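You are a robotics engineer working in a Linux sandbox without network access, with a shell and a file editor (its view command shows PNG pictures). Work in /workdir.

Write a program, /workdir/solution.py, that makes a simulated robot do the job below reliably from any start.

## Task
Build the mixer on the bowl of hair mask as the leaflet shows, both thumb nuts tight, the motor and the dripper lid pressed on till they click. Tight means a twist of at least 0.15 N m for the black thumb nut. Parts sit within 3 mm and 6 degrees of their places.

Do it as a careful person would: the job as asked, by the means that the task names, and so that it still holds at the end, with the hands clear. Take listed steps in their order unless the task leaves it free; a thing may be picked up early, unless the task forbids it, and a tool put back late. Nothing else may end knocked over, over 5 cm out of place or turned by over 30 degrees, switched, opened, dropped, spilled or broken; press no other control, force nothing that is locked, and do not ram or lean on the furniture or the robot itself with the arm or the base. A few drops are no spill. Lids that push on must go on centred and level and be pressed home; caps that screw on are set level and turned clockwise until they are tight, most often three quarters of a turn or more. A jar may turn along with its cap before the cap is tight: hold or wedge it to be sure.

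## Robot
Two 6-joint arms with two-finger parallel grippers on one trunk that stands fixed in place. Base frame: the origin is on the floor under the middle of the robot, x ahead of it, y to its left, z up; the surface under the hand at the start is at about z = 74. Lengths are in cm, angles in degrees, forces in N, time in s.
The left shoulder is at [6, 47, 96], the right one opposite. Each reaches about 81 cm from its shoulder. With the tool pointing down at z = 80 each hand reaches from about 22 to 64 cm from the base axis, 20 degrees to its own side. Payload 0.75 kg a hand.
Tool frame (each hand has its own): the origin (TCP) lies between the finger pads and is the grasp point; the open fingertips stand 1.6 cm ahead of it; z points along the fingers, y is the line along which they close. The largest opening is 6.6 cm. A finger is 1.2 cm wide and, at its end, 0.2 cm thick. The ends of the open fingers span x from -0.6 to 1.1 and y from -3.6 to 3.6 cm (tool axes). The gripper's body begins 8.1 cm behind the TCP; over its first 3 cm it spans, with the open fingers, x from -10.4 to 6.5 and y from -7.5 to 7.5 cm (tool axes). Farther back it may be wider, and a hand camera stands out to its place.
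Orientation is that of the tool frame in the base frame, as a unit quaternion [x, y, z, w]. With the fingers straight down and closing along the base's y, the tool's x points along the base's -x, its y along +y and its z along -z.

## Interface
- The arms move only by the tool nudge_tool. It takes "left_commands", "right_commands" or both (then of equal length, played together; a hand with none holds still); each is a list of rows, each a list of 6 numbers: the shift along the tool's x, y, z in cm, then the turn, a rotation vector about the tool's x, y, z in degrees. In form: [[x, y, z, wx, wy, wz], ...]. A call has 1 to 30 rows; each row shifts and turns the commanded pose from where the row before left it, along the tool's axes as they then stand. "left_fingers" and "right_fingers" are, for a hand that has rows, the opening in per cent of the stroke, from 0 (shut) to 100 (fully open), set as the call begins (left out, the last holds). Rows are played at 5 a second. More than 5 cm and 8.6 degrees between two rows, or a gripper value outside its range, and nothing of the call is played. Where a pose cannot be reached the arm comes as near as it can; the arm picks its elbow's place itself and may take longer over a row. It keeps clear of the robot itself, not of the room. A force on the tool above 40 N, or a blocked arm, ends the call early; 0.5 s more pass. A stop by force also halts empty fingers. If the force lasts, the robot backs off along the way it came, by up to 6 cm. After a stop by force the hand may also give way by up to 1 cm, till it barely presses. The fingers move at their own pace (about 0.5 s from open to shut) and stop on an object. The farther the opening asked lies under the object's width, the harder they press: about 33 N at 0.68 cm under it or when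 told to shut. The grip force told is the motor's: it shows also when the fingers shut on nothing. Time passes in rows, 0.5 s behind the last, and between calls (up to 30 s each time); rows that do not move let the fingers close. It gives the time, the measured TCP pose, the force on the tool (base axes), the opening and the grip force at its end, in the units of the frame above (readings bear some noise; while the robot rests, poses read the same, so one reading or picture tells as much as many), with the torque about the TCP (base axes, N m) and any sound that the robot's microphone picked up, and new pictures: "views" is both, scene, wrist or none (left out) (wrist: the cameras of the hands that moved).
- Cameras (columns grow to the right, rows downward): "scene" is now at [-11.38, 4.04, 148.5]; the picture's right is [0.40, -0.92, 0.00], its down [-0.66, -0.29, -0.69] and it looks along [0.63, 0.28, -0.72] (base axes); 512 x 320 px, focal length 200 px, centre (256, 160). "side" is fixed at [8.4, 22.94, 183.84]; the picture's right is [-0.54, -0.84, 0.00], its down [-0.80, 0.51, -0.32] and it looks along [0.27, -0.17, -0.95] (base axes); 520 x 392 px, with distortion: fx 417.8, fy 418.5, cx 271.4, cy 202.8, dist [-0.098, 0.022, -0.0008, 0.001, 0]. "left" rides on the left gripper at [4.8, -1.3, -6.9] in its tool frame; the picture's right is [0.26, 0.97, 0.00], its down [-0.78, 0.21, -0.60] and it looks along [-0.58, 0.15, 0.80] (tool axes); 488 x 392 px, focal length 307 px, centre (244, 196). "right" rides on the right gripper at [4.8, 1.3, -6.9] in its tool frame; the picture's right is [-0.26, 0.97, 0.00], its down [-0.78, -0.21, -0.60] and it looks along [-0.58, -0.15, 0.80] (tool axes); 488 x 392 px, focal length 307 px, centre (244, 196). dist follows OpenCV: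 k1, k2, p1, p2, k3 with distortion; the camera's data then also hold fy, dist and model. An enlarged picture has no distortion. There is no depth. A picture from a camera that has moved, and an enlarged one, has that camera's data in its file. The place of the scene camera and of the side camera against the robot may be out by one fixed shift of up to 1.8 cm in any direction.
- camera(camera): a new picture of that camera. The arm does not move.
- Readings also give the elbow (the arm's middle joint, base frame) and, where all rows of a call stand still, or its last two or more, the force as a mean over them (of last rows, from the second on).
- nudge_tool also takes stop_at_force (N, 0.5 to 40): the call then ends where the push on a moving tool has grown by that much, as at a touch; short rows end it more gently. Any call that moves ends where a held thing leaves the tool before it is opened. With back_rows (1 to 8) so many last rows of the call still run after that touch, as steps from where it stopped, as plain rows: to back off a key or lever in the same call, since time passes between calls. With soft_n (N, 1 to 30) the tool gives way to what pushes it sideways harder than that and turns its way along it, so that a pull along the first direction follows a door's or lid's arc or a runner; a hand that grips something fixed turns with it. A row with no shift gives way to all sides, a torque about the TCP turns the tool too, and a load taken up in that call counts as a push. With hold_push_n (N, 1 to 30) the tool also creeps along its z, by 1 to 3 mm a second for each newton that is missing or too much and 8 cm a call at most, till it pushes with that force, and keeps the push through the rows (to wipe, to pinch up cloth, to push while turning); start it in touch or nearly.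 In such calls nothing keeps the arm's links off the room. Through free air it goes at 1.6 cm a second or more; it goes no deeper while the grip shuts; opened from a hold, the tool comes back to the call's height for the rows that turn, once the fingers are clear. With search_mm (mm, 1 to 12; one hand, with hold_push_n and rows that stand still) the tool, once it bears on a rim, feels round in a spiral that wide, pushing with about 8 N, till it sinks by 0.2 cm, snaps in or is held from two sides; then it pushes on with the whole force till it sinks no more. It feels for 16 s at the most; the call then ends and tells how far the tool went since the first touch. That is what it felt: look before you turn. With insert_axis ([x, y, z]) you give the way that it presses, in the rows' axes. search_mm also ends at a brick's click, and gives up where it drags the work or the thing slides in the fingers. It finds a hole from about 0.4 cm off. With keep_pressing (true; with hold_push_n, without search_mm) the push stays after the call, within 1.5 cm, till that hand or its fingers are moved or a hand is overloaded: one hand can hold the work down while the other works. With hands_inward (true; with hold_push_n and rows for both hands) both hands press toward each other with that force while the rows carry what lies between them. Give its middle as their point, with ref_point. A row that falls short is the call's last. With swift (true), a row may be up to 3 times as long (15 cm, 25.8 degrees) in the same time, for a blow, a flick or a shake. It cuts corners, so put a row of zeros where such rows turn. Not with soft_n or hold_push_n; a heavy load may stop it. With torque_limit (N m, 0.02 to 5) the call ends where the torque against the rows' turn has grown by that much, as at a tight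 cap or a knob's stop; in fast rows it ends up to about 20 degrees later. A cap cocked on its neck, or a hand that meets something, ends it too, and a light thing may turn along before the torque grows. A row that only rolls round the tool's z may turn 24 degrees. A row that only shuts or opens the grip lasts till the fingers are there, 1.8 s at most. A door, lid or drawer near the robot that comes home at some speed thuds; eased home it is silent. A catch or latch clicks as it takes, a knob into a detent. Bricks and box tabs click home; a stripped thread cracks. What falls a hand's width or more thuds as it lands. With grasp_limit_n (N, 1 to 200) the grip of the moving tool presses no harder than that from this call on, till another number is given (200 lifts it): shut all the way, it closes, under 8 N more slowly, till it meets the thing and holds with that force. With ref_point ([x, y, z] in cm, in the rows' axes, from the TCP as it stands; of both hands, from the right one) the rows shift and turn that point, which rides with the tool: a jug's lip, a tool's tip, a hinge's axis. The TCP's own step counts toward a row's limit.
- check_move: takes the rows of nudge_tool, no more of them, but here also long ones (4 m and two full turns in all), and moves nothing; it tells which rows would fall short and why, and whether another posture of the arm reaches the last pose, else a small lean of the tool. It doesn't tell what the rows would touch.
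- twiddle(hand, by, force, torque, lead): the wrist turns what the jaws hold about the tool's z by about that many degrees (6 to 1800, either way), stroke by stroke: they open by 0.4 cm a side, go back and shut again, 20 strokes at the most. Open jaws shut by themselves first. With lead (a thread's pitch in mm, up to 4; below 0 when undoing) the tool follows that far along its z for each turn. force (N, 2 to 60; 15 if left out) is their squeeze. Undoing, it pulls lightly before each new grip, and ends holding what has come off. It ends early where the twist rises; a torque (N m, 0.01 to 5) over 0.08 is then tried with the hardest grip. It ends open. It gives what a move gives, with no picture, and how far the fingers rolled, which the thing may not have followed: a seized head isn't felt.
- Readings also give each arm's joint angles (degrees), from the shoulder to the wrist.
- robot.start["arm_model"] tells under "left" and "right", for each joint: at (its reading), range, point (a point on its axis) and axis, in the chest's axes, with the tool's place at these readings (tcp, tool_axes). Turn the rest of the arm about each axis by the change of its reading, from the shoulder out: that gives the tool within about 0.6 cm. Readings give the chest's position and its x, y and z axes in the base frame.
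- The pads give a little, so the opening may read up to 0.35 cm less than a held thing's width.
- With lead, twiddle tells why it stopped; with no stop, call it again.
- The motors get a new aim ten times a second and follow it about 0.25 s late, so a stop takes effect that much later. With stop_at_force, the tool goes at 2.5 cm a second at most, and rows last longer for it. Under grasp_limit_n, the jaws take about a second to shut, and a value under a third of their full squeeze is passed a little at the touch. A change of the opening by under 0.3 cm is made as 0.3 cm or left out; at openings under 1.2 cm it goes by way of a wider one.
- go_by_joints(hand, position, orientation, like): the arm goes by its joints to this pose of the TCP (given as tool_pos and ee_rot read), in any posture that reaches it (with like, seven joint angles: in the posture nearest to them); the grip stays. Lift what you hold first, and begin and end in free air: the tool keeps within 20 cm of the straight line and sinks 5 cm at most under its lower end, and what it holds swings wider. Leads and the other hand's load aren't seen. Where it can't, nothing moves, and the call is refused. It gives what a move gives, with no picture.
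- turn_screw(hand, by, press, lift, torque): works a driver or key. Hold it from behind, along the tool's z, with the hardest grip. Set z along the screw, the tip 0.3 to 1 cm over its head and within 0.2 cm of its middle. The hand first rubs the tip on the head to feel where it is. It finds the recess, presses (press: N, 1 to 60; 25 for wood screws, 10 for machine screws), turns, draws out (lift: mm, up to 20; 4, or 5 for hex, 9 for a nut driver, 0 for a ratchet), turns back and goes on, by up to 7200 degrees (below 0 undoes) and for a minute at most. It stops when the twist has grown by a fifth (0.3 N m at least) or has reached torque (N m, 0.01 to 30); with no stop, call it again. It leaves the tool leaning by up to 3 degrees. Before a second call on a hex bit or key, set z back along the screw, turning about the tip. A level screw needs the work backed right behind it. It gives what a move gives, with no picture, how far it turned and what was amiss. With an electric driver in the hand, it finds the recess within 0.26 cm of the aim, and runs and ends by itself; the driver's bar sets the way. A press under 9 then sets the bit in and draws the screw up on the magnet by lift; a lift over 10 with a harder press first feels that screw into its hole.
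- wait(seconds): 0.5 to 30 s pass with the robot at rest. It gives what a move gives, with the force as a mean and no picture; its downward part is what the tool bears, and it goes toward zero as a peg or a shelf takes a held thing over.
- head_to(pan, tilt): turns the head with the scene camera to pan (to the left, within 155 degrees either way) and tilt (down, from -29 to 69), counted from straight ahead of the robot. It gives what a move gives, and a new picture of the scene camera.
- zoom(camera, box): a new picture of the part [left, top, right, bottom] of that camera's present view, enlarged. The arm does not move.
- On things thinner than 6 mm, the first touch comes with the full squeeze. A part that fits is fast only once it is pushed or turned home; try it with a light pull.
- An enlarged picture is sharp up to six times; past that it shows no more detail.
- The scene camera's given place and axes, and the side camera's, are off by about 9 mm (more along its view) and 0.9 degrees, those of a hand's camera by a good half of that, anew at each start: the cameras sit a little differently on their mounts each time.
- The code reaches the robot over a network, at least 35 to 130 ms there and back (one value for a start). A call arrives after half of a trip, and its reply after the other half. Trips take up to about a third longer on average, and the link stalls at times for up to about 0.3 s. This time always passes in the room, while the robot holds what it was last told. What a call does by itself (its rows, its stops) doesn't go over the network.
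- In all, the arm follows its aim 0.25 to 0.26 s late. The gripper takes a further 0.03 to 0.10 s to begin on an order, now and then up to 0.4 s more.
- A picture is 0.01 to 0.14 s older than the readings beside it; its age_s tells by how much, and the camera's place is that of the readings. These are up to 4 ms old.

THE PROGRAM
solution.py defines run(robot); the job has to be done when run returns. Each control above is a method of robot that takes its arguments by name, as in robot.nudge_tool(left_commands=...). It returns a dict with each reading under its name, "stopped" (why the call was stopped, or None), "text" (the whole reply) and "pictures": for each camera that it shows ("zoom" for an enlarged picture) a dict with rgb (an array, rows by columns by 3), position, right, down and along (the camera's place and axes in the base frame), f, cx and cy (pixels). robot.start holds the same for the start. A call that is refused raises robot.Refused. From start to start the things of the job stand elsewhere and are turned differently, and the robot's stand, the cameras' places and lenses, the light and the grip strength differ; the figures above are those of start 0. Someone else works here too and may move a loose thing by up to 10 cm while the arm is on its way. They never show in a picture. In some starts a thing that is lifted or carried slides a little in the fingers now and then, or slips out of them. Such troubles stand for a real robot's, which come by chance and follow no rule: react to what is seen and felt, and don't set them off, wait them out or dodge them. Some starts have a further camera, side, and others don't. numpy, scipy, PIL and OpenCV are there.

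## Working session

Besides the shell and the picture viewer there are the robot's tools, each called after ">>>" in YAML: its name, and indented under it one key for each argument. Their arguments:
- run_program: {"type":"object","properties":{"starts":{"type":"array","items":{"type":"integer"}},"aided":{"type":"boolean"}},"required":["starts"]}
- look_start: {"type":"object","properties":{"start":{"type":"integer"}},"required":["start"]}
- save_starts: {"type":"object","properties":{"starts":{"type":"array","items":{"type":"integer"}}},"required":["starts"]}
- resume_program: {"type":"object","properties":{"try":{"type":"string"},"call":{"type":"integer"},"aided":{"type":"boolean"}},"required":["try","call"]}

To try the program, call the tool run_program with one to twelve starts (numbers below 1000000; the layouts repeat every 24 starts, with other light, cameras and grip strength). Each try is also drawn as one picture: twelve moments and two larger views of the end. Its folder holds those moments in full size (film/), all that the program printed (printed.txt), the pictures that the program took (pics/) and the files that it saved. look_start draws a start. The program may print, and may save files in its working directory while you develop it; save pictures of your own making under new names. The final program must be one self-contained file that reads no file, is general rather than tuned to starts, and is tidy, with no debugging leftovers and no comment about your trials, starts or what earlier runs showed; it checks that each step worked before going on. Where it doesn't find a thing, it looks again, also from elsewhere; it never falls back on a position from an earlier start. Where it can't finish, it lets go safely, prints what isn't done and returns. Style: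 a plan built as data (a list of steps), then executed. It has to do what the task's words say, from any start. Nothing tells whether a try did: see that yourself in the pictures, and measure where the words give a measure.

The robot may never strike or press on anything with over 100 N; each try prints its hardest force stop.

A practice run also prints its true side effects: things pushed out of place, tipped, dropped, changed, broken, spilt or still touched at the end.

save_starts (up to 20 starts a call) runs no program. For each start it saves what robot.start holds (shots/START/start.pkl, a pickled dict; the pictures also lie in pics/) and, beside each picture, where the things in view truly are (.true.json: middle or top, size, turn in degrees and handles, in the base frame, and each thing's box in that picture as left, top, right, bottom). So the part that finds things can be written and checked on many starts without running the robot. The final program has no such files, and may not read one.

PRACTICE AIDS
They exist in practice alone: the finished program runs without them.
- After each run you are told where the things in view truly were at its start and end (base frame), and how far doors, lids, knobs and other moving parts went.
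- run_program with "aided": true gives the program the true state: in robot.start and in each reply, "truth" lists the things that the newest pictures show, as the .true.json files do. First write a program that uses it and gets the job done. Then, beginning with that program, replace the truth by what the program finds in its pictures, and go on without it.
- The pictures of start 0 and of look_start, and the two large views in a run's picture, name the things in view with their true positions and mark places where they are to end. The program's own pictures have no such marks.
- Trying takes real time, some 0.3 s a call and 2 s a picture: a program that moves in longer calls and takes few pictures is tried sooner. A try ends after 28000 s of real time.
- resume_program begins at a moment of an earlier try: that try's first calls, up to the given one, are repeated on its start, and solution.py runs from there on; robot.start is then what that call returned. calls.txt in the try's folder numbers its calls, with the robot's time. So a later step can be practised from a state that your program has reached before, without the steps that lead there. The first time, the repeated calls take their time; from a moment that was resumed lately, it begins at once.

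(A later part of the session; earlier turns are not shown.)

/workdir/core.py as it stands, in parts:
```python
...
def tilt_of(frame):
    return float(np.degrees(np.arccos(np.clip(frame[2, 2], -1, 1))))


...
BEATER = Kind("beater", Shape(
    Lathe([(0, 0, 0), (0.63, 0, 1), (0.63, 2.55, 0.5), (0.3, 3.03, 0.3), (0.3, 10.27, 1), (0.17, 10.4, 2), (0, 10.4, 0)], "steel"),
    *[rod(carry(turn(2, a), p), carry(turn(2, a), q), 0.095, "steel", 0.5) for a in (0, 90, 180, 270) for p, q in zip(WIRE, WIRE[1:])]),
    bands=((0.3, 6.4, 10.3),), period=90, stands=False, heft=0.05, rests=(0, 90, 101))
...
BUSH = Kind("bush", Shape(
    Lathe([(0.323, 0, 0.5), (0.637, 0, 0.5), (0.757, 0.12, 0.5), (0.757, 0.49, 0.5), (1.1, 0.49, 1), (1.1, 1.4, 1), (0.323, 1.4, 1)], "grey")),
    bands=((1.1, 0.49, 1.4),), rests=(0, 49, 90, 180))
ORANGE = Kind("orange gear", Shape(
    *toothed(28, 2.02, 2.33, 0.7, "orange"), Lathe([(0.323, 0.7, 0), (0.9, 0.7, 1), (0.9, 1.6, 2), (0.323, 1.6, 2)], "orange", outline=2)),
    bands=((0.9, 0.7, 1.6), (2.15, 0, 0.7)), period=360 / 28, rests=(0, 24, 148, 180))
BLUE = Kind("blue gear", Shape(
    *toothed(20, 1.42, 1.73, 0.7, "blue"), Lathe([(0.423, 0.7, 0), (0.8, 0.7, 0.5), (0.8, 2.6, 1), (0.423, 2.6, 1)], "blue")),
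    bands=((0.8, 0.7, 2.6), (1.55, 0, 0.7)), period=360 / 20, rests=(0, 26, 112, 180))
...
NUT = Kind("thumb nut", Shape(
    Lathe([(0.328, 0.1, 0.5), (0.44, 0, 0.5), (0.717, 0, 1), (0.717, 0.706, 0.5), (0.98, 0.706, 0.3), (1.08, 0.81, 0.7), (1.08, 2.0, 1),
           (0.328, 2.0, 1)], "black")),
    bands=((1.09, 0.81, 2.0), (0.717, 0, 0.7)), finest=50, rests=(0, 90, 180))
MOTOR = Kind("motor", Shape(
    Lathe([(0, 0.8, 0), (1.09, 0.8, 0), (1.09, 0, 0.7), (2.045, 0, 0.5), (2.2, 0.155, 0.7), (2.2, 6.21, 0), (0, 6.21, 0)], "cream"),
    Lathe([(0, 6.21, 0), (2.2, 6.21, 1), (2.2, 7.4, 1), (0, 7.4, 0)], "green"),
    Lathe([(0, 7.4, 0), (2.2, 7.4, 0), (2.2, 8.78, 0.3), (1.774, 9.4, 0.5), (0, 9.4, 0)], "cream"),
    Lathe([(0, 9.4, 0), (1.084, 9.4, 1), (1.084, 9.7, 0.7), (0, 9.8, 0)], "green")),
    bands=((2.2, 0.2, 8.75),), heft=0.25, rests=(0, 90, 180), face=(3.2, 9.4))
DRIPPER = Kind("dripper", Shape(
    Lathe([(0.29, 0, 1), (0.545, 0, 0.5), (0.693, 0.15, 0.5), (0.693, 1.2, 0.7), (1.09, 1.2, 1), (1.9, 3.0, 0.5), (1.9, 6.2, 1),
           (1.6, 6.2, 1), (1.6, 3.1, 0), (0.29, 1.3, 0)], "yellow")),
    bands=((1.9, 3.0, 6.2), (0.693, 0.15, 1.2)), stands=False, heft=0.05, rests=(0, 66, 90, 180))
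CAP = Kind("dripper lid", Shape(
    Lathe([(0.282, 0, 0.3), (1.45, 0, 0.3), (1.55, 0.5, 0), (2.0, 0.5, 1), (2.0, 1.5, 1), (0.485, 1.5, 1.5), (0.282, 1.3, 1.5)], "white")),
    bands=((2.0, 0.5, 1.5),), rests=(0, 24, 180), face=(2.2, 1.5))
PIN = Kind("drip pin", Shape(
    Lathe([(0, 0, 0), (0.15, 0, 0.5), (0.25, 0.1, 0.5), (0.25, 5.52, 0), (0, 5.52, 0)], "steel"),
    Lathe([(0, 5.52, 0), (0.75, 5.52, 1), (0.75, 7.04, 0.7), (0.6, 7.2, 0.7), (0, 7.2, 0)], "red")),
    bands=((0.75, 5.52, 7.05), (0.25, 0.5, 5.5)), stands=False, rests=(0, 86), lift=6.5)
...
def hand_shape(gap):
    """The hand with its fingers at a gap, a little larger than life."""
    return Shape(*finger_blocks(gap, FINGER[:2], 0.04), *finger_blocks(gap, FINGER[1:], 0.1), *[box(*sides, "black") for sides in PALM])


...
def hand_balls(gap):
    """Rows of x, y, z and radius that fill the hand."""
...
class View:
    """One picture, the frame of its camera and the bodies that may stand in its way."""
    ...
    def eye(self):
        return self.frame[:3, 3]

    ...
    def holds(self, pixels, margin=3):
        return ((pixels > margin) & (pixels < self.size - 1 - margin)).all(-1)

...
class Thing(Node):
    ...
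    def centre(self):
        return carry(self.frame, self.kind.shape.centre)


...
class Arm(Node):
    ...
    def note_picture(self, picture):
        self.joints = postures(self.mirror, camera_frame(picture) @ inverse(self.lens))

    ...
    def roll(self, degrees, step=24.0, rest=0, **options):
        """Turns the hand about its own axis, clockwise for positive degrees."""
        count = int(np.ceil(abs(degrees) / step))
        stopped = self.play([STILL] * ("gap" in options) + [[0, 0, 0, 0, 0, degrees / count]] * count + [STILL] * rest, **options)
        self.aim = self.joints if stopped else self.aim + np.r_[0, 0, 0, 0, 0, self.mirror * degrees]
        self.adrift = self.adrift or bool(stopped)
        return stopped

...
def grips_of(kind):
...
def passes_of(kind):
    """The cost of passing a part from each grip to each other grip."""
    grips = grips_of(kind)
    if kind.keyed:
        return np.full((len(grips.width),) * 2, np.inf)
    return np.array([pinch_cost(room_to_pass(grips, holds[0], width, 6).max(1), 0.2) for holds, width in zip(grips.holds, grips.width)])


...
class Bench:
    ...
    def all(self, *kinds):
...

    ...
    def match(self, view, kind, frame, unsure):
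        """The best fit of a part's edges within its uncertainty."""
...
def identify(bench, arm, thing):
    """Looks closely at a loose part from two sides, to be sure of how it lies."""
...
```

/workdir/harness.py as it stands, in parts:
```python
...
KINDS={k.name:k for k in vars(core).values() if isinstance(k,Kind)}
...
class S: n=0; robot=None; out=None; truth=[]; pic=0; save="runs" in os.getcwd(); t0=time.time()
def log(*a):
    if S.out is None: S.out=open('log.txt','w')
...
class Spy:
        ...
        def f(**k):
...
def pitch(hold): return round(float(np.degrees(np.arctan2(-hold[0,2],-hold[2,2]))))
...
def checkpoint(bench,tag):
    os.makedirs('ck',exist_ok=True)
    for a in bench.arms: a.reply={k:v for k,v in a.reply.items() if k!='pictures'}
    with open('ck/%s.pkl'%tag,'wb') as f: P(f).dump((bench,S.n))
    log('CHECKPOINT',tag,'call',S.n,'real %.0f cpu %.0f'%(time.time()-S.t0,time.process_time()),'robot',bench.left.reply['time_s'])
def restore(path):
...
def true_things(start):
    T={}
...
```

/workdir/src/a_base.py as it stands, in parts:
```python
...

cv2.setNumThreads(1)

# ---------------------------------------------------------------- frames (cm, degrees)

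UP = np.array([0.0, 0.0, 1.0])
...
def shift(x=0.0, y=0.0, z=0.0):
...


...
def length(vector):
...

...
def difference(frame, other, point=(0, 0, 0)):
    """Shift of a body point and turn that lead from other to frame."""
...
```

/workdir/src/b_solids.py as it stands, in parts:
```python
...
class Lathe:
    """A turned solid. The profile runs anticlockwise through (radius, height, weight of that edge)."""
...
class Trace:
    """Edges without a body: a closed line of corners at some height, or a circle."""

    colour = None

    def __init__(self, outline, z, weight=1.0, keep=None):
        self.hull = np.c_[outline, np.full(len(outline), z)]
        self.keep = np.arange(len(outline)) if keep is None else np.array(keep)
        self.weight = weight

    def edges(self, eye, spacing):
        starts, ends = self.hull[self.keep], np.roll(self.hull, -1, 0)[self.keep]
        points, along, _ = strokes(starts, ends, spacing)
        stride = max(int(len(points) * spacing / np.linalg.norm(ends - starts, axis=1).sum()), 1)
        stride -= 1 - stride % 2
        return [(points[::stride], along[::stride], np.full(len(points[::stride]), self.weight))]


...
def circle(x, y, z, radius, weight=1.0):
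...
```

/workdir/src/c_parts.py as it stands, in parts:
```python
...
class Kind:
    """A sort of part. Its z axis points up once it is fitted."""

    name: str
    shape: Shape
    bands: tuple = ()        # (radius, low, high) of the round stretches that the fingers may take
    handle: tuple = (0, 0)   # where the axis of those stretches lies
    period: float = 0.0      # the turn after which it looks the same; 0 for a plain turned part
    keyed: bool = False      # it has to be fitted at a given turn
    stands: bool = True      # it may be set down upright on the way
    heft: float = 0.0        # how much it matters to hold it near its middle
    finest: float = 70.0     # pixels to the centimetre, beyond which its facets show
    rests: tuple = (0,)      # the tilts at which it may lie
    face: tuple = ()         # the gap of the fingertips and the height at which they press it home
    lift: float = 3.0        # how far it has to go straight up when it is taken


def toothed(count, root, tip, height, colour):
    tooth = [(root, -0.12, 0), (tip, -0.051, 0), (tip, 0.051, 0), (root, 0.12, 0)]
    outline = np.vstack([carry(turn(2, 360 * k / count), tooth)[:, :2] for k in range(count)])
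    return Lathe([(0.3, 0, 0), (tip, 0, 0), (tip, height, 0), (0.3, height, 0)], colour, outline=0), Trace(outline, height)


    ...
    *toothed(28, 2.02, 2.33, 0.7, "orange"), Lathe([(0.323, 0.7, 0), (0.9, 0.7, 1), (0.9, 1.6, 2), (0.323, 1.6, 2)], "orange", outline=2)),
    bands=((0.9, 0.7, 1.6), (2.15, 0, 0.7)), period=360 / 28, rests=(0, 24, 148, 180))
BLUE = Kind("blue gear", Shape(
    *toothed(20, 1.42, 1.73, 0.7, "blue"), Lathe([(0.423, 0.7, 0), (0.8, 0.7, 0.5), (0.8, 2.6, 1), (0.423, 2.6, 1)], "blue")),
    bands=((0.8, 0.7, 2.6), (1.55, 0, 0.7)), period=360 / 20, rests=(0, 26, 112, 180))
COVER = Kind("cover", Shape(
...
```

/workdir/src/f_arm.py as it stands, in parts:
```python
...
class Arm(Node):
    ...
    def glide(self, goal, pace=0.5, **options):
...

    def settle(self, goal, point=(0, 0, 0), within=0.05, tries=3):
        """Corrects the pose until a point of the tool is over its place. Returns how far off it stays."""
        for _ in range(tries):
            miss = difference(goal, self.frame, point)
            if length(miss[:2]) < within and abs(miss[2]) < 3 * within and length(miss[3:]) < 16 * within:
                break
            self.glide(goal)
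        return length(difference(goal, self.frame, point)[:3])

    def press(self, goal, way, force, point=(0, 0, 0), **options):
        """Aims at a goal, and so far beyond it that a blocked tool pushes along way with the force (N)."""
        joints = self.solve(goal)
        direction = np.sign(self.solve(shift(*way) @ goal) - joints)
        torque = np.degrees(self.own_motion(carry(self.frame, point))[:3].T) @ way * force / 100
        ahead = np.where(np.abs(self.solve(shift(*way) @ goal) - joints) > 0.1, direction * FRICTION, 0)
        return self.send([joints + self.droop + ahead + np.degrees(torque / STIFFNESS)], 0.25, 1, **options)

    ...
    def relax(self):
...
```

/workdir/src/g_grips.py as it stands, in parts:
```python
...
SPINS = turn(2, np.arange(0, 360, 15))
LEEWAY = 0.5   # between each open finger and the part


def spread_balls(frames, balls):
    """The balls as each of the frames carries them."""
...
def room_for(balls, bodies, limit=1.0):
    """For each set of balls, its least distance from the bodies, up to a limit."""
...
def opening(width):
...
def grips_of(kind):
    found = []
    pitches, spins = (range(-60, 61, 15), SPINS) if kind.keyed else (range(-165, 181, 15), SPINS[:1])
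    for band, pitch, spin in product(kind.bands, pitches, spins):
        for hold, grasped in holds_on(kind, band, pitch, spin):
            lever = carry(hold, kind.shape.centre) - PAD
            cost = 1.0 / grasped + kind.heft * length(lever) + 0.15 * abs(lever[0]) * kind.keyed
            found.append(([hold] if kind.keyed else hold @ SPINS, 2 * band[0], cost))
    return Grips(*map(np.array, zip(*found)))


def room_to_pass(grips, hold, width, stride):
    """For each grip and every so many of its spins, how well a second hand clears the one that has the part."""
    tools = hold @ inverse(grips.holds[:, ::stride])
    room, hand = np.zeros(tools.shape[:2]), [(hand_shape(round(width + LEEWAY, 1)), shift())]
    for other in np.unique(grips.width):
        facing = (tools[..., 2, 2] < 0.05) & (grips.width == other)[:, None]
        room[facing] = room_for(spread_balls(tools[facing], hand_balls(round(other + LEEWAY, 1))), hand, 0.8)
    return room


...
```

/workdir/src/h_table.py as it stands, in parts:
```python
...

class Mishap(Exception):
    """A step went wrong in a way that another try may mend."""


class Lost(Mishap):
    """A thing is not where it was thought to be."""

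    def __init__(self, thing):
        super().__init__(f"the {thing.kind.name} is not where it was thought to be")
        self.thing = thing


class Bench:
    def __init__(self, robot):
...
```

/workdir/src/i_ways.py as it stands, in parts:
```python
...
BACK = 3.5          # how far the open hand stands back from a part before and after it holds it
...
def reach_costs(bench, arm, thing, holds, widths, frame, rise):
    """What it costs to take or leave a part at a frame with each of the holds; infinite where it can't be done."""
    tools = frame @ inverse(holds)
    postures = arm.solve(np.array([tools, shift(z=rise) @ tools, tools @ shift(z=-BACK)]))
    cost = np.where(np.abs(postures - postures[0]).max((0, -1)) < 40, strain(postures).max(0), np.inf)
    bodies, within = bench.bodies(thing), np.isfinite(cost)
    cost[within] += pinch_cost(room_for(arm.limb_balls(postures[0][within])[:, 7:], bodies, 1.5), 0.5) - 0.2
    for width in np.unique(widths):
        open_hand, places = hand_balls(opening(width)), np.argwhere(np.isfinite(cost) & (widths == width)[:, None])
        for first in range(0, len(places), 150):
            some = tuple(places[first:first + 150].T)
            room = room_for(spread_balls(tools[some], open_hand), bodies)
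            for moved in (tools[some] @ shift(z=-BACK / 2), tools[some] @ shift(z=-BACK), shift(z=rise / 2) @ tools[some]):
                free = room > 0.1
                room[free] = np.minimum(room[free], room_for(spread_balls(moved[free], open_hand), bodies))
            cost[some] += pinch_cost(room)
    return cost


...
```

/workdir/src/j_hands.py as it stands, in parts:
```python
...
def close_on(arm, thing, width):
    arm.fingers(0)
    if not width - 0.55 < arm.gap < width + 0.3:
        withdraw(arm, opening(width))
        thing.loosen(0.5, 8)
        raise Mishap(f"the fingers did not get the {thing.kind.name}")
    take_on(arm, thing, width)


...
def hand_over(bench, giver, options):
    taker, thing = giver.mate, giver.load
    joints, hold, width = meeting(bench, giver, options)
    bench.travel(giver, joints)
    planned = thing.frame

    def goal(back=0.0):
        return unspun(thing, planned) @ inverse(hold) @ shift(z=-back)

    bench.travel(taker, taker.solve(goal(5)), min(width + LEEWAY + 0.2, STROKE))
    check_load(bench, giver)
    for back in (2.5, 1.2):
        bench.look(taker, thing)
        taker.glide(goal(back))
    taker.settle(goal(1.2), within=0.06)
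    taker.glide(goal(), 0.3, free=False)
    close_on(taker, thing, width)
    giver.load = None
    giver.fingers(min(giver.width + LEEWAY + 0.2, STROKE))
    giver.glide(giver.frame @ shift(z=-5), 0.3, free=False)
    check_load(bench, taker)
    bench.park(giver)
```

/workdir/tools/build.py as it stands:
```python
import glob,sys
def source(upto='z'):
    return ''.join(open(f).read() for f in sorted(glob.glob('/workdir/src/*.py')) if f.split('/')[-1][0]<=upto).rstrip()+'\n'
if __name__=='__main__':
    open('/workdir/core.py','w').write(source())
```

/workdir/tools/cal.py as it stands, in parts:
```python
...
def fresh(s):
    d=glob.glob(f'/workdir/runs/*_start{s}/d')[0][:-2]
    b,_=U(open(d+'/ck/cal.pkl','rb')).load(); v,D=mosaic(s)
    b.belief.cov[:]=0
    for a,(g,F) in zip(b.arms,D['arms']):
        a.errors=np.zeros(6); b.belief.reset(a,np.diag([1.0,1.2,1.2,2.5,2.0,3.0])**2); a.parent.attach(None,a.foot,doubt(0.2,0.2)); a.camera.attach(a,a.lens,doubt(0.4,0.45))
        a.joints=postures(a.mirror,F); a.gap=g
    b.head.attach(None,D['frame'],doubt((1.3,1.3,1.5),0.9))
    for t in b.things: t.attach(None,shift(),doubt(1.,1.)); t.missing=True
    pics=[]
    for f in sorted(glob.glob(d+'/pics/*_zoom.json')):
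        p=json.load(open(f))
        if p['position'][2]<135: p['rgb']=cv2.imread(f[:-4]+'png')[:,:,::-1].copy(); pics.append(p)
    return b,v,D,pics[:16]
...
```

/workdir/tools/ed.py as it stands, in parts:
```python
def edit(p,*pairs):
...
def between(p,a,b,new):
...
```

```bash
cd /workdir; cp -r src src_041; python3 - <<'E'
import sys; sys.path.insert(0,'tools')
from ed import *
exc='''class Mishap(Exception):
    """A step went wrong in a way that another try may mend."""


class Lost(Mishap):
    """A thing is not where it was thought to be."""

    def __init__(self, thing):
        super().__init__(f"the {thing.kind.name} is not where it was thought to be")
        self.thing = thing


'''
edit('src/h_table.py',(exc,''))
edit('src/a_base.py',('cv2.setNumThreads(1)\n\n','cv2.setNumThreads(1)\n\n\n'+exc))
between('src/f_arm.py','    def settle(','    def press(','''    def settle(self, goal, point=(0, 0, 0), within=0.05, tries=3):
        """Corrects the pose until a point of the tool is over its place."""
        droop = self.droop.copy()
        for attempt in range(tries):
            miss = difference(goal, self.frame, point)
            if length(miss[:2]) < within and abs(miss[2]) < 3 * within and length(miss[3:]) < 16 * within:
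                break
            self.glide(goal)
            if length(difference(goal, self.frame, point)[:3]) > (1.2 if attempt else 2.0):
                self.droop = droop
                self.relax()
                raise Mishap(f"the {self.side} hand is held up")

''')
# closing sweep
edit('src/g_grips.py',('''    room, hand = np.zeros(tools.shape[:2]), [(hand_shape(round(width + LEEWAY, 1)), shift())]
    for other in np.unique(grips.width):
        facing = (tools[..., 2, 2] < 0.05) & (grips.width == other)[:, None]
        room[facing] = room_for(spread_balls(tools[facing], hand_balls(round(other + LEEWAY, 1))), hand, 0.8)
    return room
''','''    room = np.where(tools[..., 2, 2] < 0.05, 0.8, 0)
    for other, (mine, theirs) in product(np.unique(grips.width), ((0, 0), (0, AJAR), (AJAR, 0))):
        free = (room > 0.1) & (grips.width == other)[:, None]
        balls = spread_balls(tools[free], hand_balls(round(other + theirs, 1)))
        room[free] = np.minimum(room[free], room_for(balls, [(hand_shape(round(width + mine, 1)), shift())], 0.8))
    return room
'''),('LEEWAY = 0.5   # between each open finger and the part\n','LEEWAY = 0.5   # between each open finger and the part\nAJAR = 0.7     # how far the fingers open where two hands meet\n'))
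edit('src/j_hands.py',('min(width + LEEWAY + 0.2, STROKE)','width + AJAR'),('min(giver.width + LEEWAY + 0.2, STROKE)','giver.width + AJAR'))
edit('src/i_ways.py',('''            room = room_for(spread_balls(tools[some], open_hand), bodies)
            for moved in (tools[some] @ shift(z=-BACK / 2), tools[some] @ shift(z=-BACK), shift(z=rise / 2) @ tools[some]):
                free = room > 0.1
                room[free] = np.minimum(room[free], room_for(spread_balls(moved[free], open_hand), bodies))
''','''            there, room = tools[some], np.ones(len(some[0]))
            for moved, hand in ((there, open_hand), (there, shut_hand), (there @ shift(z=-BACK / 2), open_hand),
                                (there @ shift(z=-BACK), open_hand), (shift(z=rise / 2) @ there, shut_hand)):
                free = room > 0.1
                room[free] = np.minimum(room[free], room_for(spread_balls(moved[free], hand), bodies))
'''),('''        open_hand, places = hand_balls(opening(width)), np.argwhere(np.isfinite(cost) & (widths == width)[:, None])
''','''        open_hand, shut_hand = hand_balls(opening(width)), hand_balls(round(width, 1))
        places = np.argwhere(np.isfinite(cost) & (widths == width)[:, None])
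'''))
E
cat tools/why.py; cat tools/ed.py
```

```text
import sys; sys.path.insert(0,'/workdir')
from harness import *
def why(b,thing,grips):
    for arm in b.arms:
        tools=thing.frame@inverse(grips.holds)
        post=arm.solve(np.array([tools,shift(z=3)@tools,tools@shift(z=-BACK)]))
        ok=np.isfinite(strain(post).max(0))
        print(arm.side,'reachable',ok.sum(),'of',ok.size)
        rows=[]
        for k,s in np.argwhere(ok):
            T=tools[k,s]
            if T[2,2]>-0.5: continue
            hb=spread_balls(T,hand_balls(opening(grips.width[k])))
            rs={(t.kind.name if t else 'table'):min(float(room_for(hb,[t.body if t else TABLE])),float(room_for(arm.limb_balls(post[0,k,s])[7:],[t.body if t else TABLE],1.5))-0.4) for t in [t for t in b.things if t is not thing]+[None]}
            rows.append((min(rs.values()),round(180-tilt_of(T)),grips.width[k],{n:round(v,2) for n,v in rs.items() if v<0.3}))
        rows.sort(key=lambda r:-r[0])
        for r in rows[:6]: print('   ',r)
def plot(b,name,extra=()):
    im=np.full((760,1300,3),255,np.uint8)
    P=lambda p:(int((75-p[1])*10),int((92-p[0])*10))
    for t in b.things:
        h=carry(t.frame,t.kind.shape.hull)[:,:2]; h=h[ConvexHull(h).vertices]
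        cv2.polylines(im,[np.array([P(p) for p in h])],True,(0,0,255) if t.missing else (0,0,0),1,cv2.LINE_AA)
        cv2.putText(im,t.kind.name[:7],P(t.centre),0,0.35,(200,0,0),1,cv2.LINE_AA)
    cv2.imwrite(name,im)
if __name__=='__main__':
    b=restore('/workdir/runs/'+sys.argv[1]+'.pkl'); kind=KINDS[sys.argv[2]]
    for t in b.things: print(t.kind.name,t.centre,round(tilt_of(t.frame)),t.missing,end=' | ')
    print()
    for t in b.all(kind):
        if t.parent is None:
            print(t.centre); why(b,t,grips_of(kind)); 
    plot(b,'/workdir/v/a.png')
def edit(p,*pairs):
    p='/workdir/'+p; s=open(p).read()
    for a,b in pairs:
        assert s.count(a)==1,(p,s.count(a),a); s=s.replace(a,b)
    open(p,'w').write(s)
def between(p,a,b,new):
    p='/workdir/'+p; s=open(p).read(); i=s.index(a); j=s.index(b,i) if b else len(s)
    open(p,'w').write(s[:i]+new+s[j:])
```

```bash
cd /workdir; python3 tools/build.py; python3 - <<'E'
from harness import *
for k in (BEATER,BUSH,ORANGE,BLUE,NUT,MOTOR,DRIPPER,CAP,PIN):
    t=time.time(); g=grips_of(k); p=passes_of(k)
    print(k.name,{w:sorted({pitch(h[0]) for h,x in zip(g.holds,g.width) if x==w}) for w in np.unique(g.width).tolist()},len(g.width),'passes %.2f'%np.isfinite(p).mean(),'%.0fs'%(time.time()-t))
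g=grips_of(PIN); p=passes_of(PIN)
H=[i for i in range(len(g.width)) if g.width[i]>1]
for i in H:
    best={}
    for j in H:
        if np.isfinite(p[i,j]): best[pitch(g.holds[j,0])]=min(best.get(pitch(g.holds[j,0]),9),round(p[i,j],1))
    if best: print(pitch(g.holds[i,0]),best)
E
grep -h "PICK.*gear" runs/04[01]_start*/log.txt | awk '{print $4,$9}' | sort | uniq -c
```

```text
beater {0.6: [-135, -120, -105, -90, -75, -60, -45, -30, -15, 0, 15, 30, 45, 60, 75, 90, 105, 120, 135]} 55 passes 0.07 1s
bush {2.2: [-165, -150, -135, -120, -105, -90, -75, -60, -45, -30, -15, 0, 15, 30, 45, 60, 75, 90, 105, 120, 135, 150, 165, 180]} 67 passes 0.28 1s
orange gear {1.8: [-45, -30, -15, 0, 15, 30]} 8 passes 0.00 0s
blue gear {1.6: [-105, -90, -75, -60, -45, -30, -15, 0, 15, 30, 45, 60, 75, 90, 105]} 36 passes 0.00 0s
thumb nut {1.434: [180], 2.18: [-165, -150, -135, -120, -105, -90, -75, -60, -45, -30, -15, 0, 15, 30, 45, 60, 75, 90, 105, 120, 135, 150, 165, 180]} 69 passes 0.27 1s
motor {4.4: [-165, -150, -135, -120, -105, -90, -75, -60, -45, -30, -15, 0, 15, 30, 45, 60, 75, 90, 105, 120, 135, 150, 165, 180]} 64 passes 0.56 1s
dripper {1.386: [-165, -150, -135, -120, -105, -90, 90, 105, 120, 135, 150, 165, 180], 3.8: [-165, -150, -135, -120, -105, -90, -75, -60, -45, -30, -15, 0, 15, 30, 45, 60, 75, 90, 105, 120, 135, 150, 165, 180]} 98 passes 0.47 2s
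dripper lid {4.0: [-165, -150, -135, -120, -105, -90, -75, -60, -45, -30, -15, 0, 15, 30, 45, 60, 75, 90, 105, 120, 135, 150, 165, 180]} 68 passes 0.40 1s
drip pin {0.5: [-165, -150, -135, -120, -105, -90, -75, -60, -45, -30, -15, 0, 15, 30, 45, 60, 75, 90, 105, 120, 135, 150, 165, 180], 1.5: [-165, -150, -135, -120, -105, -90, -75, -60, -45, -30, -15, 0, 15, 30, 45, 60, 75, 90, 105, 120, 135, 150, 165, 180]} 112 passes 0.32 2s
-165 {-75: np.float64(1.4), -60: np.float64(1.1), -45: np.float64(0.9), -30: np.float64(0.9), -15: np.float64(1.0), 0: np.float64(0.8), 15: np.float64(1.0), 30: np.float64(0.9), 45: np.float64(0.9), 60: np.float64(1.2), 75: np.float64(1.4)}
-165 {-90: np.float64(1.0), -75: np.float64(0.8), -60: np.float64(0.7), -45: np.float64(0.8), -30: np.float64(0.7), -15: np.float64(0.8), 0: np.float64(0.7), 15: np.float64(0.8), 30: np.float64(0.8), 45: np.float64(0.8), 60: np.float64(0.7), 75: np.float64(0.8), 90: np.float64(0.9)}
-150 {-75: np.float64(0.8), -60: np.float64(0.8), -45: np.float64(0.7), -30: np.float64(0.8), -15: np.float64(0.8), 0: np.float64(0.7), 15: np.float64(0.8), 30: np.float64(0.9), 45: np.float64(0.8), 60: np.float64(0.8), 75: np.float64(0.9), 90: np.float64(1.4)}
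-150 {-75: np.float64(0.8), -60: np.float64(0.7), -45: np.float64(0.7), -30: np.float64(0.7), -15: np.float64(0.7), 0: np.float64(0.6), 15: np.float64(0.7), 30: np.float64(0.8), 45: np.float64(0.7), 60: np.float64(0.7), 75: np.float64(0.8), 90: np.float64(0.9)}
-135 {-75: np.float64(0.9), -60: np.float64(0.8), -45: np.float64(0.7), -30: np.float64(0.7), -15: np.float64(0.7), 0: np.float64(0.6), 15: np.float64(0.8), 30: np.float64(0.7), 45: np.float64(0.7), 60: np.float64(0.8), 75: np.float64(0.8)}
-120 {-60: np.float64(1.0), -45: np.float64(0.9), -30: np.float64(0.8), -15: np.float64(0.7), 0: np.float64(0.8), 15: np.float64(0.9), 30: np.float64(0.9), 45: np.float64(0.9), 60: np.float64(0.9), 75: np.float64(1.4)}
-105 {-45: np.float64(1.2), -30: np.float64(1.2), -15: np.float64(0.9), 0: np.float64(1.0), 15: np.float64(1.0), 30: np.float64(1.2), 45: np.float64(1.1)}
-90 {0: np.float64(1.5), 15: np.float64(1.5)}
-75 {-165: np.float64(1.2), -150: np.float64(1.3), 150: np.float64(1.2), 165: np.float64(1.2), 180: np.float64(1.2)}
-60 {-165: np.float64(0.9), -150: np.float64(0.9), -135: np.float64(1.1), -120: np.float64(1.1), 120: np.float64(1.2), 135: np.float64(1.1), 150: np.float64(0.8), 165: np.float64(0.8), 180: np.float64(0.9)}
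-45 {-165: np.float64(0.8), -150: np.float64(0.7), -135: np.float64(0.7), -120: np.float64(0.8), -105: np.float64(0.9), 105: np.float64(1.0), 120: np.float64(0.8), 135: np.float64(0.7), 150: np.float64(0.7), 165: np.float64(0.8), 180: np.float64(0.6)}
-30 {-165: np.float64(0.8), -150: np.float64(0.9), -135: np.float64(0.8), -120: np.float64(0.8), -105: np.float64(0.9), 105: np.float64(0.8), 120: np.float64(0.8), 135: np.float64(0.7), 150: np.float64(0.8), 165: np.float64(0.7), 180: np.float64(0.6)}
-30 {-165: np.float64(0.7), -150: np.float64(0.8), -135: np.float64(0.7), -120: np.float64(0.7), -105: np.float64(0.7), -90: np.float64(0.9), 105: np.float64(0.7), 120: np.float64(0.6), 135: np.float64(0.7), 150: np.float64(0.7), 165: np.float64(0.6), 180: np.float64(0.6)}
-15 {-165: np.float64(1.0), -150: np.float64(0.9), -135: np.float64(0.9), -120: np.float64(1.2), -105: np.float64(1.4), 120: np.float64(1.1), 135: np.float64(0.9), 150: np.float64(0.9), 165: np.float64(1.0), 180: np.float64(0.7)}
-15 {-165: np.float64(0.7), -150: np.float64(0.7), -135: np.float64(0.7), -120: np.float64(0.7), -105: np.float64(0.8), -90: np.float64(1.3), 90: np.float64(1.4), 105: np.float64(0.8), 120: np.float64(0.7), 135: np.float64(0.7), 150: np.float64(0.7), 165: np.float64(0.6), 180: np.float64(0.6)}
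0 {-165: np.float64(1.2), -150: np.float64(1.2), -135: np.float64(1.1), -120: np.float64(1.2), -105: np.float64(1.1), 90: np.float64(1.4), 105: np.float64(1.1), 120: np.float64(1.2), 135: np.float64(1.1), 150: np.float64(1.1), 165: np.float64(1.1), 180: np.float64(1.3)}
0 {-165: np.float64(1.0), -150: np.float64(0.9), -135: np.float64(0.9), -120: np.float64(1.0), -105: np.float64(1.0), -90: np.float64(1.3), 90: np.float64(1.2), 105: np.float64(1.0), 120: np.float64(1.0), 135: np.float64(0.9), 150: np.float64(0.9), 165: np.float64(0.9), 180: np.float64(0.7)}
15 {-165: np.float64(1.0), -150: np.float64(0.9), -135: np.float64(0.9), -120: np.float64(1.2), -105: np.float64(1.4), 105: np.float64(1.4), 120: np.float64(1.1), 135: np.float64(0.9), 150: np.float64(0.9), 165: np.float64(1.0), 180: np.float64(0.8)}
15 {-165: np.float64(0.8), -150: np.float64(0.8), -135: np.float64(0.8), -120: np.float64(0.7), -105: np.float64(0.8), -90: np.float64(0.9), 90: np.float64(1.0), 105: np.float64(0.8), 120: np.float64(0.7), 135: np.float64(0.8), 150: np.float64(0.7), 165: np.float64(0.8), 180: np.float64(0.7)}
30 {-165: np.float64(0.8), -150: np.float64(0.9), -135: np.float64(0.8), -120: np.float64(0.8), -105: np.float64(0.9), -90: np.float64(1.4), 105: np.float64(0.8), 120: np.float64(0.8), 135: np.float64(0.7), 150: np.float64(0.8), 165: np.float64(0.8), 180: np.float64(0.7)}
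30 {-165: np.float64(0.7), -150: np.float64(0.8), -135: np.float64(0.7), -120: np.float64(0.7), -105: np.float64(0.8), -90: np.float64(0.9), 105: np.float64(0.8), 120: np.float64(0.7), 135: np.float64(0.7), 150: np.float64(0.7), 165: np.float64(0.7), 180: np.float64(0.6)}
45 {-165: np.float64(0.8), -150: np.float64(0.7), -135: np.float64(0.7), -120: np.float64(0.8), -105: np.float64(0.8), 105: np.float64(0.9), 120: np.float64(0.8), 135: np.float64(0.7), 150: np.float64(0.7), 165: np.float64(0.7), 180: np.float64(0.6)}
60 {-165: np.float64(0.9), -150: np.float64(0.9), -135: np.float64(0.9), -120: np.float64(0.9), -105: np.float64(1.4), 120: np.float64(1.0), 135: np.float64(0.9), 150: np.float64(0.8), 165: np.float64(0.7), 180: np.float64(0.8)}
75 {-165: np.float64(1.0), -150: np.float64(1.2), -135: np.float64(1.1), 135: np.float64(1.2), 150: np.float64(1.2), 165: np.float64(0.9), 180: np.float64(1.0)}
90 {-165: np.float64(1.5), 180: np.float64(1.5)}
105 {-30: np.float64(1.2), -15: np.float64(1.2), 0: np.float64(1.2), 15: np.float64(1.2), 30: np.float64(1.3)}
120 {-60: np.float64(1.2), -45: np.float64(1.1), -30: np.float64(0.8), -15: np.float64(0.8), 0: np.float64(0.9), 15: np.float64(0.9), 30: np.float64(0.9), 45: np.float64(1.1), 60: np.float64(1.1)}
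135 {-75: np.float64(1.0), -60: np.float64(0.8), -45: np.float64(0.7), -30: np.float64(0.7), -15: np.float64(0.8), 0: np.float64(0.6), 15: np.float64(0.8), 30: np.float64(0.7), 45: np.float64(0.7), 60: np.float64(0.8), 75: np.float64(0.9)}
150 {-75: np.float64(0.8), -60: np.float64(0.8), -45: np.float64(0.7), -30: np.float64(0.8), -15: np.float64(0.7), 0: np.float64(0.6), 15: np.float64(0.8), 30: np.float64(0.9), 45: np.float64(0.8), 60: np.float64(0.8), 75: np.float64(0.9)}
150 {-75: np.float64(0.7), -60: np.float64(0.6), -45: np.float64(0.7), -30: np.float64(0.7), -15: np.float64(0.6), 0: np.float64(0.6), 15: np.float64(0.7), 30: np.float64(0.8), 45: np.float64(0.7), 60: np.float64(0.7), 75: np.float64(0.7), 90: np.float64(0.9)}
165 {-60: np.float64(1.1), -45: np.float64(0.9), -30: np.float64(0.9), -15: np.float64(1.0), 0: np.float64(0.7), 15: np.float64(1.0), 30: np.float64(0.9), 45: np.float64(0.9), 60: np.float64(1.2), 75: np.float64(1.4)}
165 {-90: np.float64(1.4), -75: np.float64(0.8), -60: np.float64(0.7), -45: np.float64(0.7), -30: np.float64(0.7), -15: np.float64(0.6), 0: np.float64(0.6), 15: np.float64(0.7), 30: np.float64(0.7), 45: np.float64(0.7), 60: np.float64(0.7), 75: np.float64(0.8), 90: np.float64(1.3)}
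180 {-90: np.float64(1.4), -75: np.float64(1.1), -60: np.float64(1.2), -45: np.float64(1.1), -30: np.float64(1.1), -15: np.float64(1.1), 0: np.float64(1.3), 15: np.float64(1.2), 30: np.float64(1.2), 45: np.float64(1.1), 60: np.float64(1.2), 75: np.float64(1.1)}
180 {-90: np.float64(1.2), -75: np.float64(1.0), -60: np.float64(1.0), -45: np.float64(0.9), -30: np.float64(0.9), -15: np.float64(0.9), 0: np.float64(0.7), 15: np.float64(1.0), 30: np.float64(0.9), 45: np.float64(0.9), 60: np.float64(1.0), 75: np.float64(1.0), 90: np.float64(1.3)}
     21 blue 1.6
     38 orange 1.8
```

```bash
cd /workdir; python3 - <<'E'
from harness import *
for s in range(20):
    T=true_things(s)
    print(s,[(t['name'].split()[-2][:6]+t['name'].split()[-1][:3],t['tilt'],round(min(length(np.subtract(t['centre'][:2],(6,47*m))) for m in (1,-1)))) for t in T if t['tilt']>8 or min(length(np.subtract(t['centre'][:2],(6,47*m))) for m in (1,-1))>66])
E
```

```text
0 [('orangegea', 17, 35), ('oildri', 0, 68), ('cordlemot', 90, 48)]
1 [('bluegea', 31, 37), ('oildri', 0, 66), ('cordlemot', 90, 52)]
2 [('cordlemot', 90, 48)]
3 [('orangegea', 15, 51), ('wirebea', 89, 43), ('cordlemot', 90, 46)]
4 [('greybus', 90, 27), ('oildri', 90, 57), ('cordlemot', 90, 50)]
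5 [('greybus', 90, 22), ('bluegea', 23, 35), ('oildri', 0, 68), ('cordlemot', 90, 48)]
6 [('wirebea', 89, 38), ('orangegea', 21, 48), ('wirebea', 89, 37), ('oildri', 68, 73), ('cordlemot', 90, 57), ('drippelid', 22, 42)]
7 [('greybus', 13, 29), ('orangegea', 14, 31), ('bluegea', 24, 45), ('thumbnut', 4, 68), ('cordlemot', 98, 56), ('drippelid', 21, 50)]
8 [('orangegea', 16, 51), ('thumbnut', 180, 39), ('thumbnut', 180, 73), ('cordlemot', 90, 55)]
9 [('orangegea', 18, 51), ('thumbnut', 180, 66), ('cordlemot', 90, 36)]
10 [('greybus', 12, 40), ('oildri', 0, 72), ('cordlemot', 90, 51)]
11 [('thumbnut', 180, 70), ('thumbnut', 180, 50), ('cordlemot', 82, 44)]
12 [('greybus', 90, 34), ('orangegea', 16, 50), ('oildri', 68, 71), ('thumbnut', 0, 69), ('thumbnut', 180, 66), ('cordlemot', 90, 41)]
13 [('bluegea', 21, 48), ('oildri', 68, 51), ('thumbnut', 180, 66), ('cordlemot', 90, 46)]
14 [('bluegea', 29, 38), ('oildri', 67, 65), ('thumbnut', 180, 43), ('cordlemot', 90, 53), ('drippelid', 0, 67)]
15 [('cordlemot', 90, 57), ('drippelid', 26, 37)]
16 [('oildri', 0, 67), ('thumbnut', 180, 71), ('cordlemot', 90, 52)]
17 [('greybus', 90, 25), ('bluegea', 26, 66), ('oildri', 0, 68), ('thumbnut', 180, 45), ('cordlemot', 90, 53)]
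18 [('greybus', 49, 23), ('greybus', 90, 24), ('oildri', 0, 69), ('thumbnut', 180, 31), ('cordlemot', 99, 56)]
19 [('greybus', 90, 40), ('orangegea', 15, 67), ('thumbnut', 180, 38), ('cordlemot', 90, 57), ('drippelid', 0, 68)]
```

```bash
cd /workdir; cat runs/041_start32/pics/$(ls runs/041_start32/pics | grep zoom.json | sed -n 150p); ls runs/041_start32/pics | sed -n '298,306p'; grep -c zoom runs/041_start32/calls.txt; ls runs/041_start32/pics/*zoom.png | wc -l; grep -h "IDENT" runs/04[01]_start*/log.txt | wc -l
```

```text
{"position": [42.57, 4.04, 87.43], "right": [0.526, 0.8384, -0.1429], "down": [0.4348, -0.1207, 0.8924], "along": [0.7309, -0.5315, -0.4281], "f": 337.1, "cx": 219.7, "cy": 215.5, "age_s": 0.031}473_zoom.png
479_zoom.json
479_zoom.png
480_zoom.json
480_zoom.png
502_zoom.json
502_zoom.png
503_zoom.json
503_zoom.png
289
289
308
```

```bash
cd /workdir; python3 - <<'E'
import sys; sys.path.insert(0,'tools')
from ed import *
edit('src/c_parts.py',
('''    return Lathe([(0.3, 0, 0), (tip, 0, 0), (tip, height, 0), (0.3, height, 0)], colour, outline=0), Trace(outline, height)
''','''    wheel = Lathe([(0.3, 0, 1), (tip, 0, 0), (tip, height, 0), (0.3, height, 0)], colour, outline=0)
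    return wheel, Trace(outline, height, facing=1), Trace(outline, 0, facing=-1)
'''),
('(2.15, 0, 0.7)','(2.33, 0, 0.7)'),('(1.55, 0, 0.7)','(1.73, 0, 0.7)'),
('''of the round stretches that the fingers may take''','''of the round stretches that the fingers may take, the best first'''))
edit('src/b_solids.py',
('''    """Edges without a body: a closed line of corners at some height, or a circle."""

    colour = None

    def __init__(self, outline, z, weight=1.0, keep=None):
        self.hull = np.c_[outline, np.full(len(outline), z)]
        self.keep = np.arange(len(outline)) if keep is None else np.array(keep)
        self.weight = weight

    def edges(self, eye, spacing):
        starts, ends = self.hull[self.keep], np.roll(self.hull, -1, 0)[self.keep]
''','''    """Edges without a body: a closed line of corners on a face that looks up (1) or down (-1)."""

    colour = None

    def __init__(self, outline, z, weight=1.0, facing=1):
        self.hull, self.weight, self.facing = np.c_[outline, np.full(len(outline), z)], weight, facing

    def edges(self, eye, spacing):
        if (eye[2] - self.hull[0, 2]) * self.facing < 0:
            return []
        starts, ends = self.hull, np.roll(self.hull, -1, 0)
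'''))
edit('src/g_grips.py',
('''            cost = 1.0 / grasped + kind.heft * length(lever) + 0.15 * abs(lever[0]) * kind.keyed
''','''            cost = 1.0 / grasped + kind.heft * length(lever) + 0.15 * abs(lever[0]) * kind.keyed + kind.bands.index(band)
'''))
edit('src/j_hands.py',('arm.gap < width + 0.3','arm.gap < width + 0.12'))
E
grep -n "keep=" src/*.py; grep -h "fingers .* 0 -> " runs/04[01]_start*/log.txt | awk '{printf "%.1f\n",$6}' | sort -n | uniq -c | tr '\n' ' '
cat > tools/ident.py <<'E'
"""Replays identify() on the pictures of earlier runs."""
import sys; sys.path.insert(0,'/workdir')
from harness import *
from PIL import Image
import re
def load(run):
    calls=[l.split() for l in open(run+'/calls.txt') if l[0].isdigit()]
    z=[int(c[0]) for c in calls if c[-1]=='zoom']; files=sorted(glob.glob(run+'/pics/*_zoom.json'),key=lambda f:int(os.path.basename(f).split('_')[0]))
    assert len(z)==len(files); return dict(zip(z,files))
def pic(f):
    J=json.load(open(f)); J['rgb']=np.array(Image.open(f[:-4]+'png'))[...,:3]; return J
def cases(run):
    ck=None; side=None
    for l in open(run+'/log.txt'):
        w=l.split()
        if 'CHECKPOINT' in l: ck=l.split('CHECKPOINT ')[1].split(' call')[0]
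        if w[1]=='travel': side=w[2]
        if w[1]=='IDENT' and 'true' in l and ck:
            m=re.match(r' *(\d+) IDENT (.*?) \[(.*?)\] tilt (\d+) true \[(.*?)\] (\d+)',l)
            yield int(m[1]),m[2],np.array(m[3].split(),float),int(m[4]),np.array(m[5].split(),float),int(m[6]),ck,side
def fresh(run,ck):
    b=restore(run+'/ck/'+ck+'.pkl')
    if not hasattr(b,'pile'): b.pile=[]
    return b
def replay(run,Z,n,name,c,ck,side):
    b=fresh(run,ck); arm=getattr(b,side); S.n=n
    t=min([t for t in b.all(KINDS[name]) if t.parent is None],key=lambda t:length(t.centre-c))
    if length(t.centre-c)>2.5: t.local=shift(*c-t.centre)@t.local
    t.missing=False
    fs=[Z[k] for k in sorted(Z) if k<=n][-3:]
    def snap(arm,*a):
        P=pic(fs.pop(0)); arm.note_picture(P); return View(P,arm.camera.frame)
    b.snap=snap; b.tour=lambda *a: range(2); arm.gap=6.6
    identify(b,arm,t); return t
if __name__=='__main__':
    S.out=open('/workdir/v/ident_%s.txt'%sys.argv[1].replace('/',''),'w')
    for run in sys.argv[1:]:
        run='/workdir/runs/'+run; Z=load(run)
        for n,name,c,tilt,off,true,ck,side in cases(run):
            if os.environ.get('N') and str(n) not in os.environ['N'].split(): continue
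            try: t=replay(run,Z,n,name,c,ck,side); new=tilt_of(t.frame); dz=t.centre[2]-c[2]+off[2]
            except Mishap as e: new=-99; dz=0
            if abs(new-true)>7 or abs(tilt-true)>7 or abs(dz)>0.5 or os.environ.get('N'): print(run[-11:],n,name,'true',true,'old',tilt,'%.2f'%off[2],'new %d %.2f'%(new,dz),flush=True)
E
```

```text
      8 0.0       1 0.3       7 0.4      32 0.5      16 0.7      16 1.3      14 1.4      10 1.5      24 1.6      19 1.7     145 2.0     116 2.1       1 3.2      11 3.6       5 3.7       9 3.8       7 3.9      21 4.3       3 5.0      24 5.1 
```

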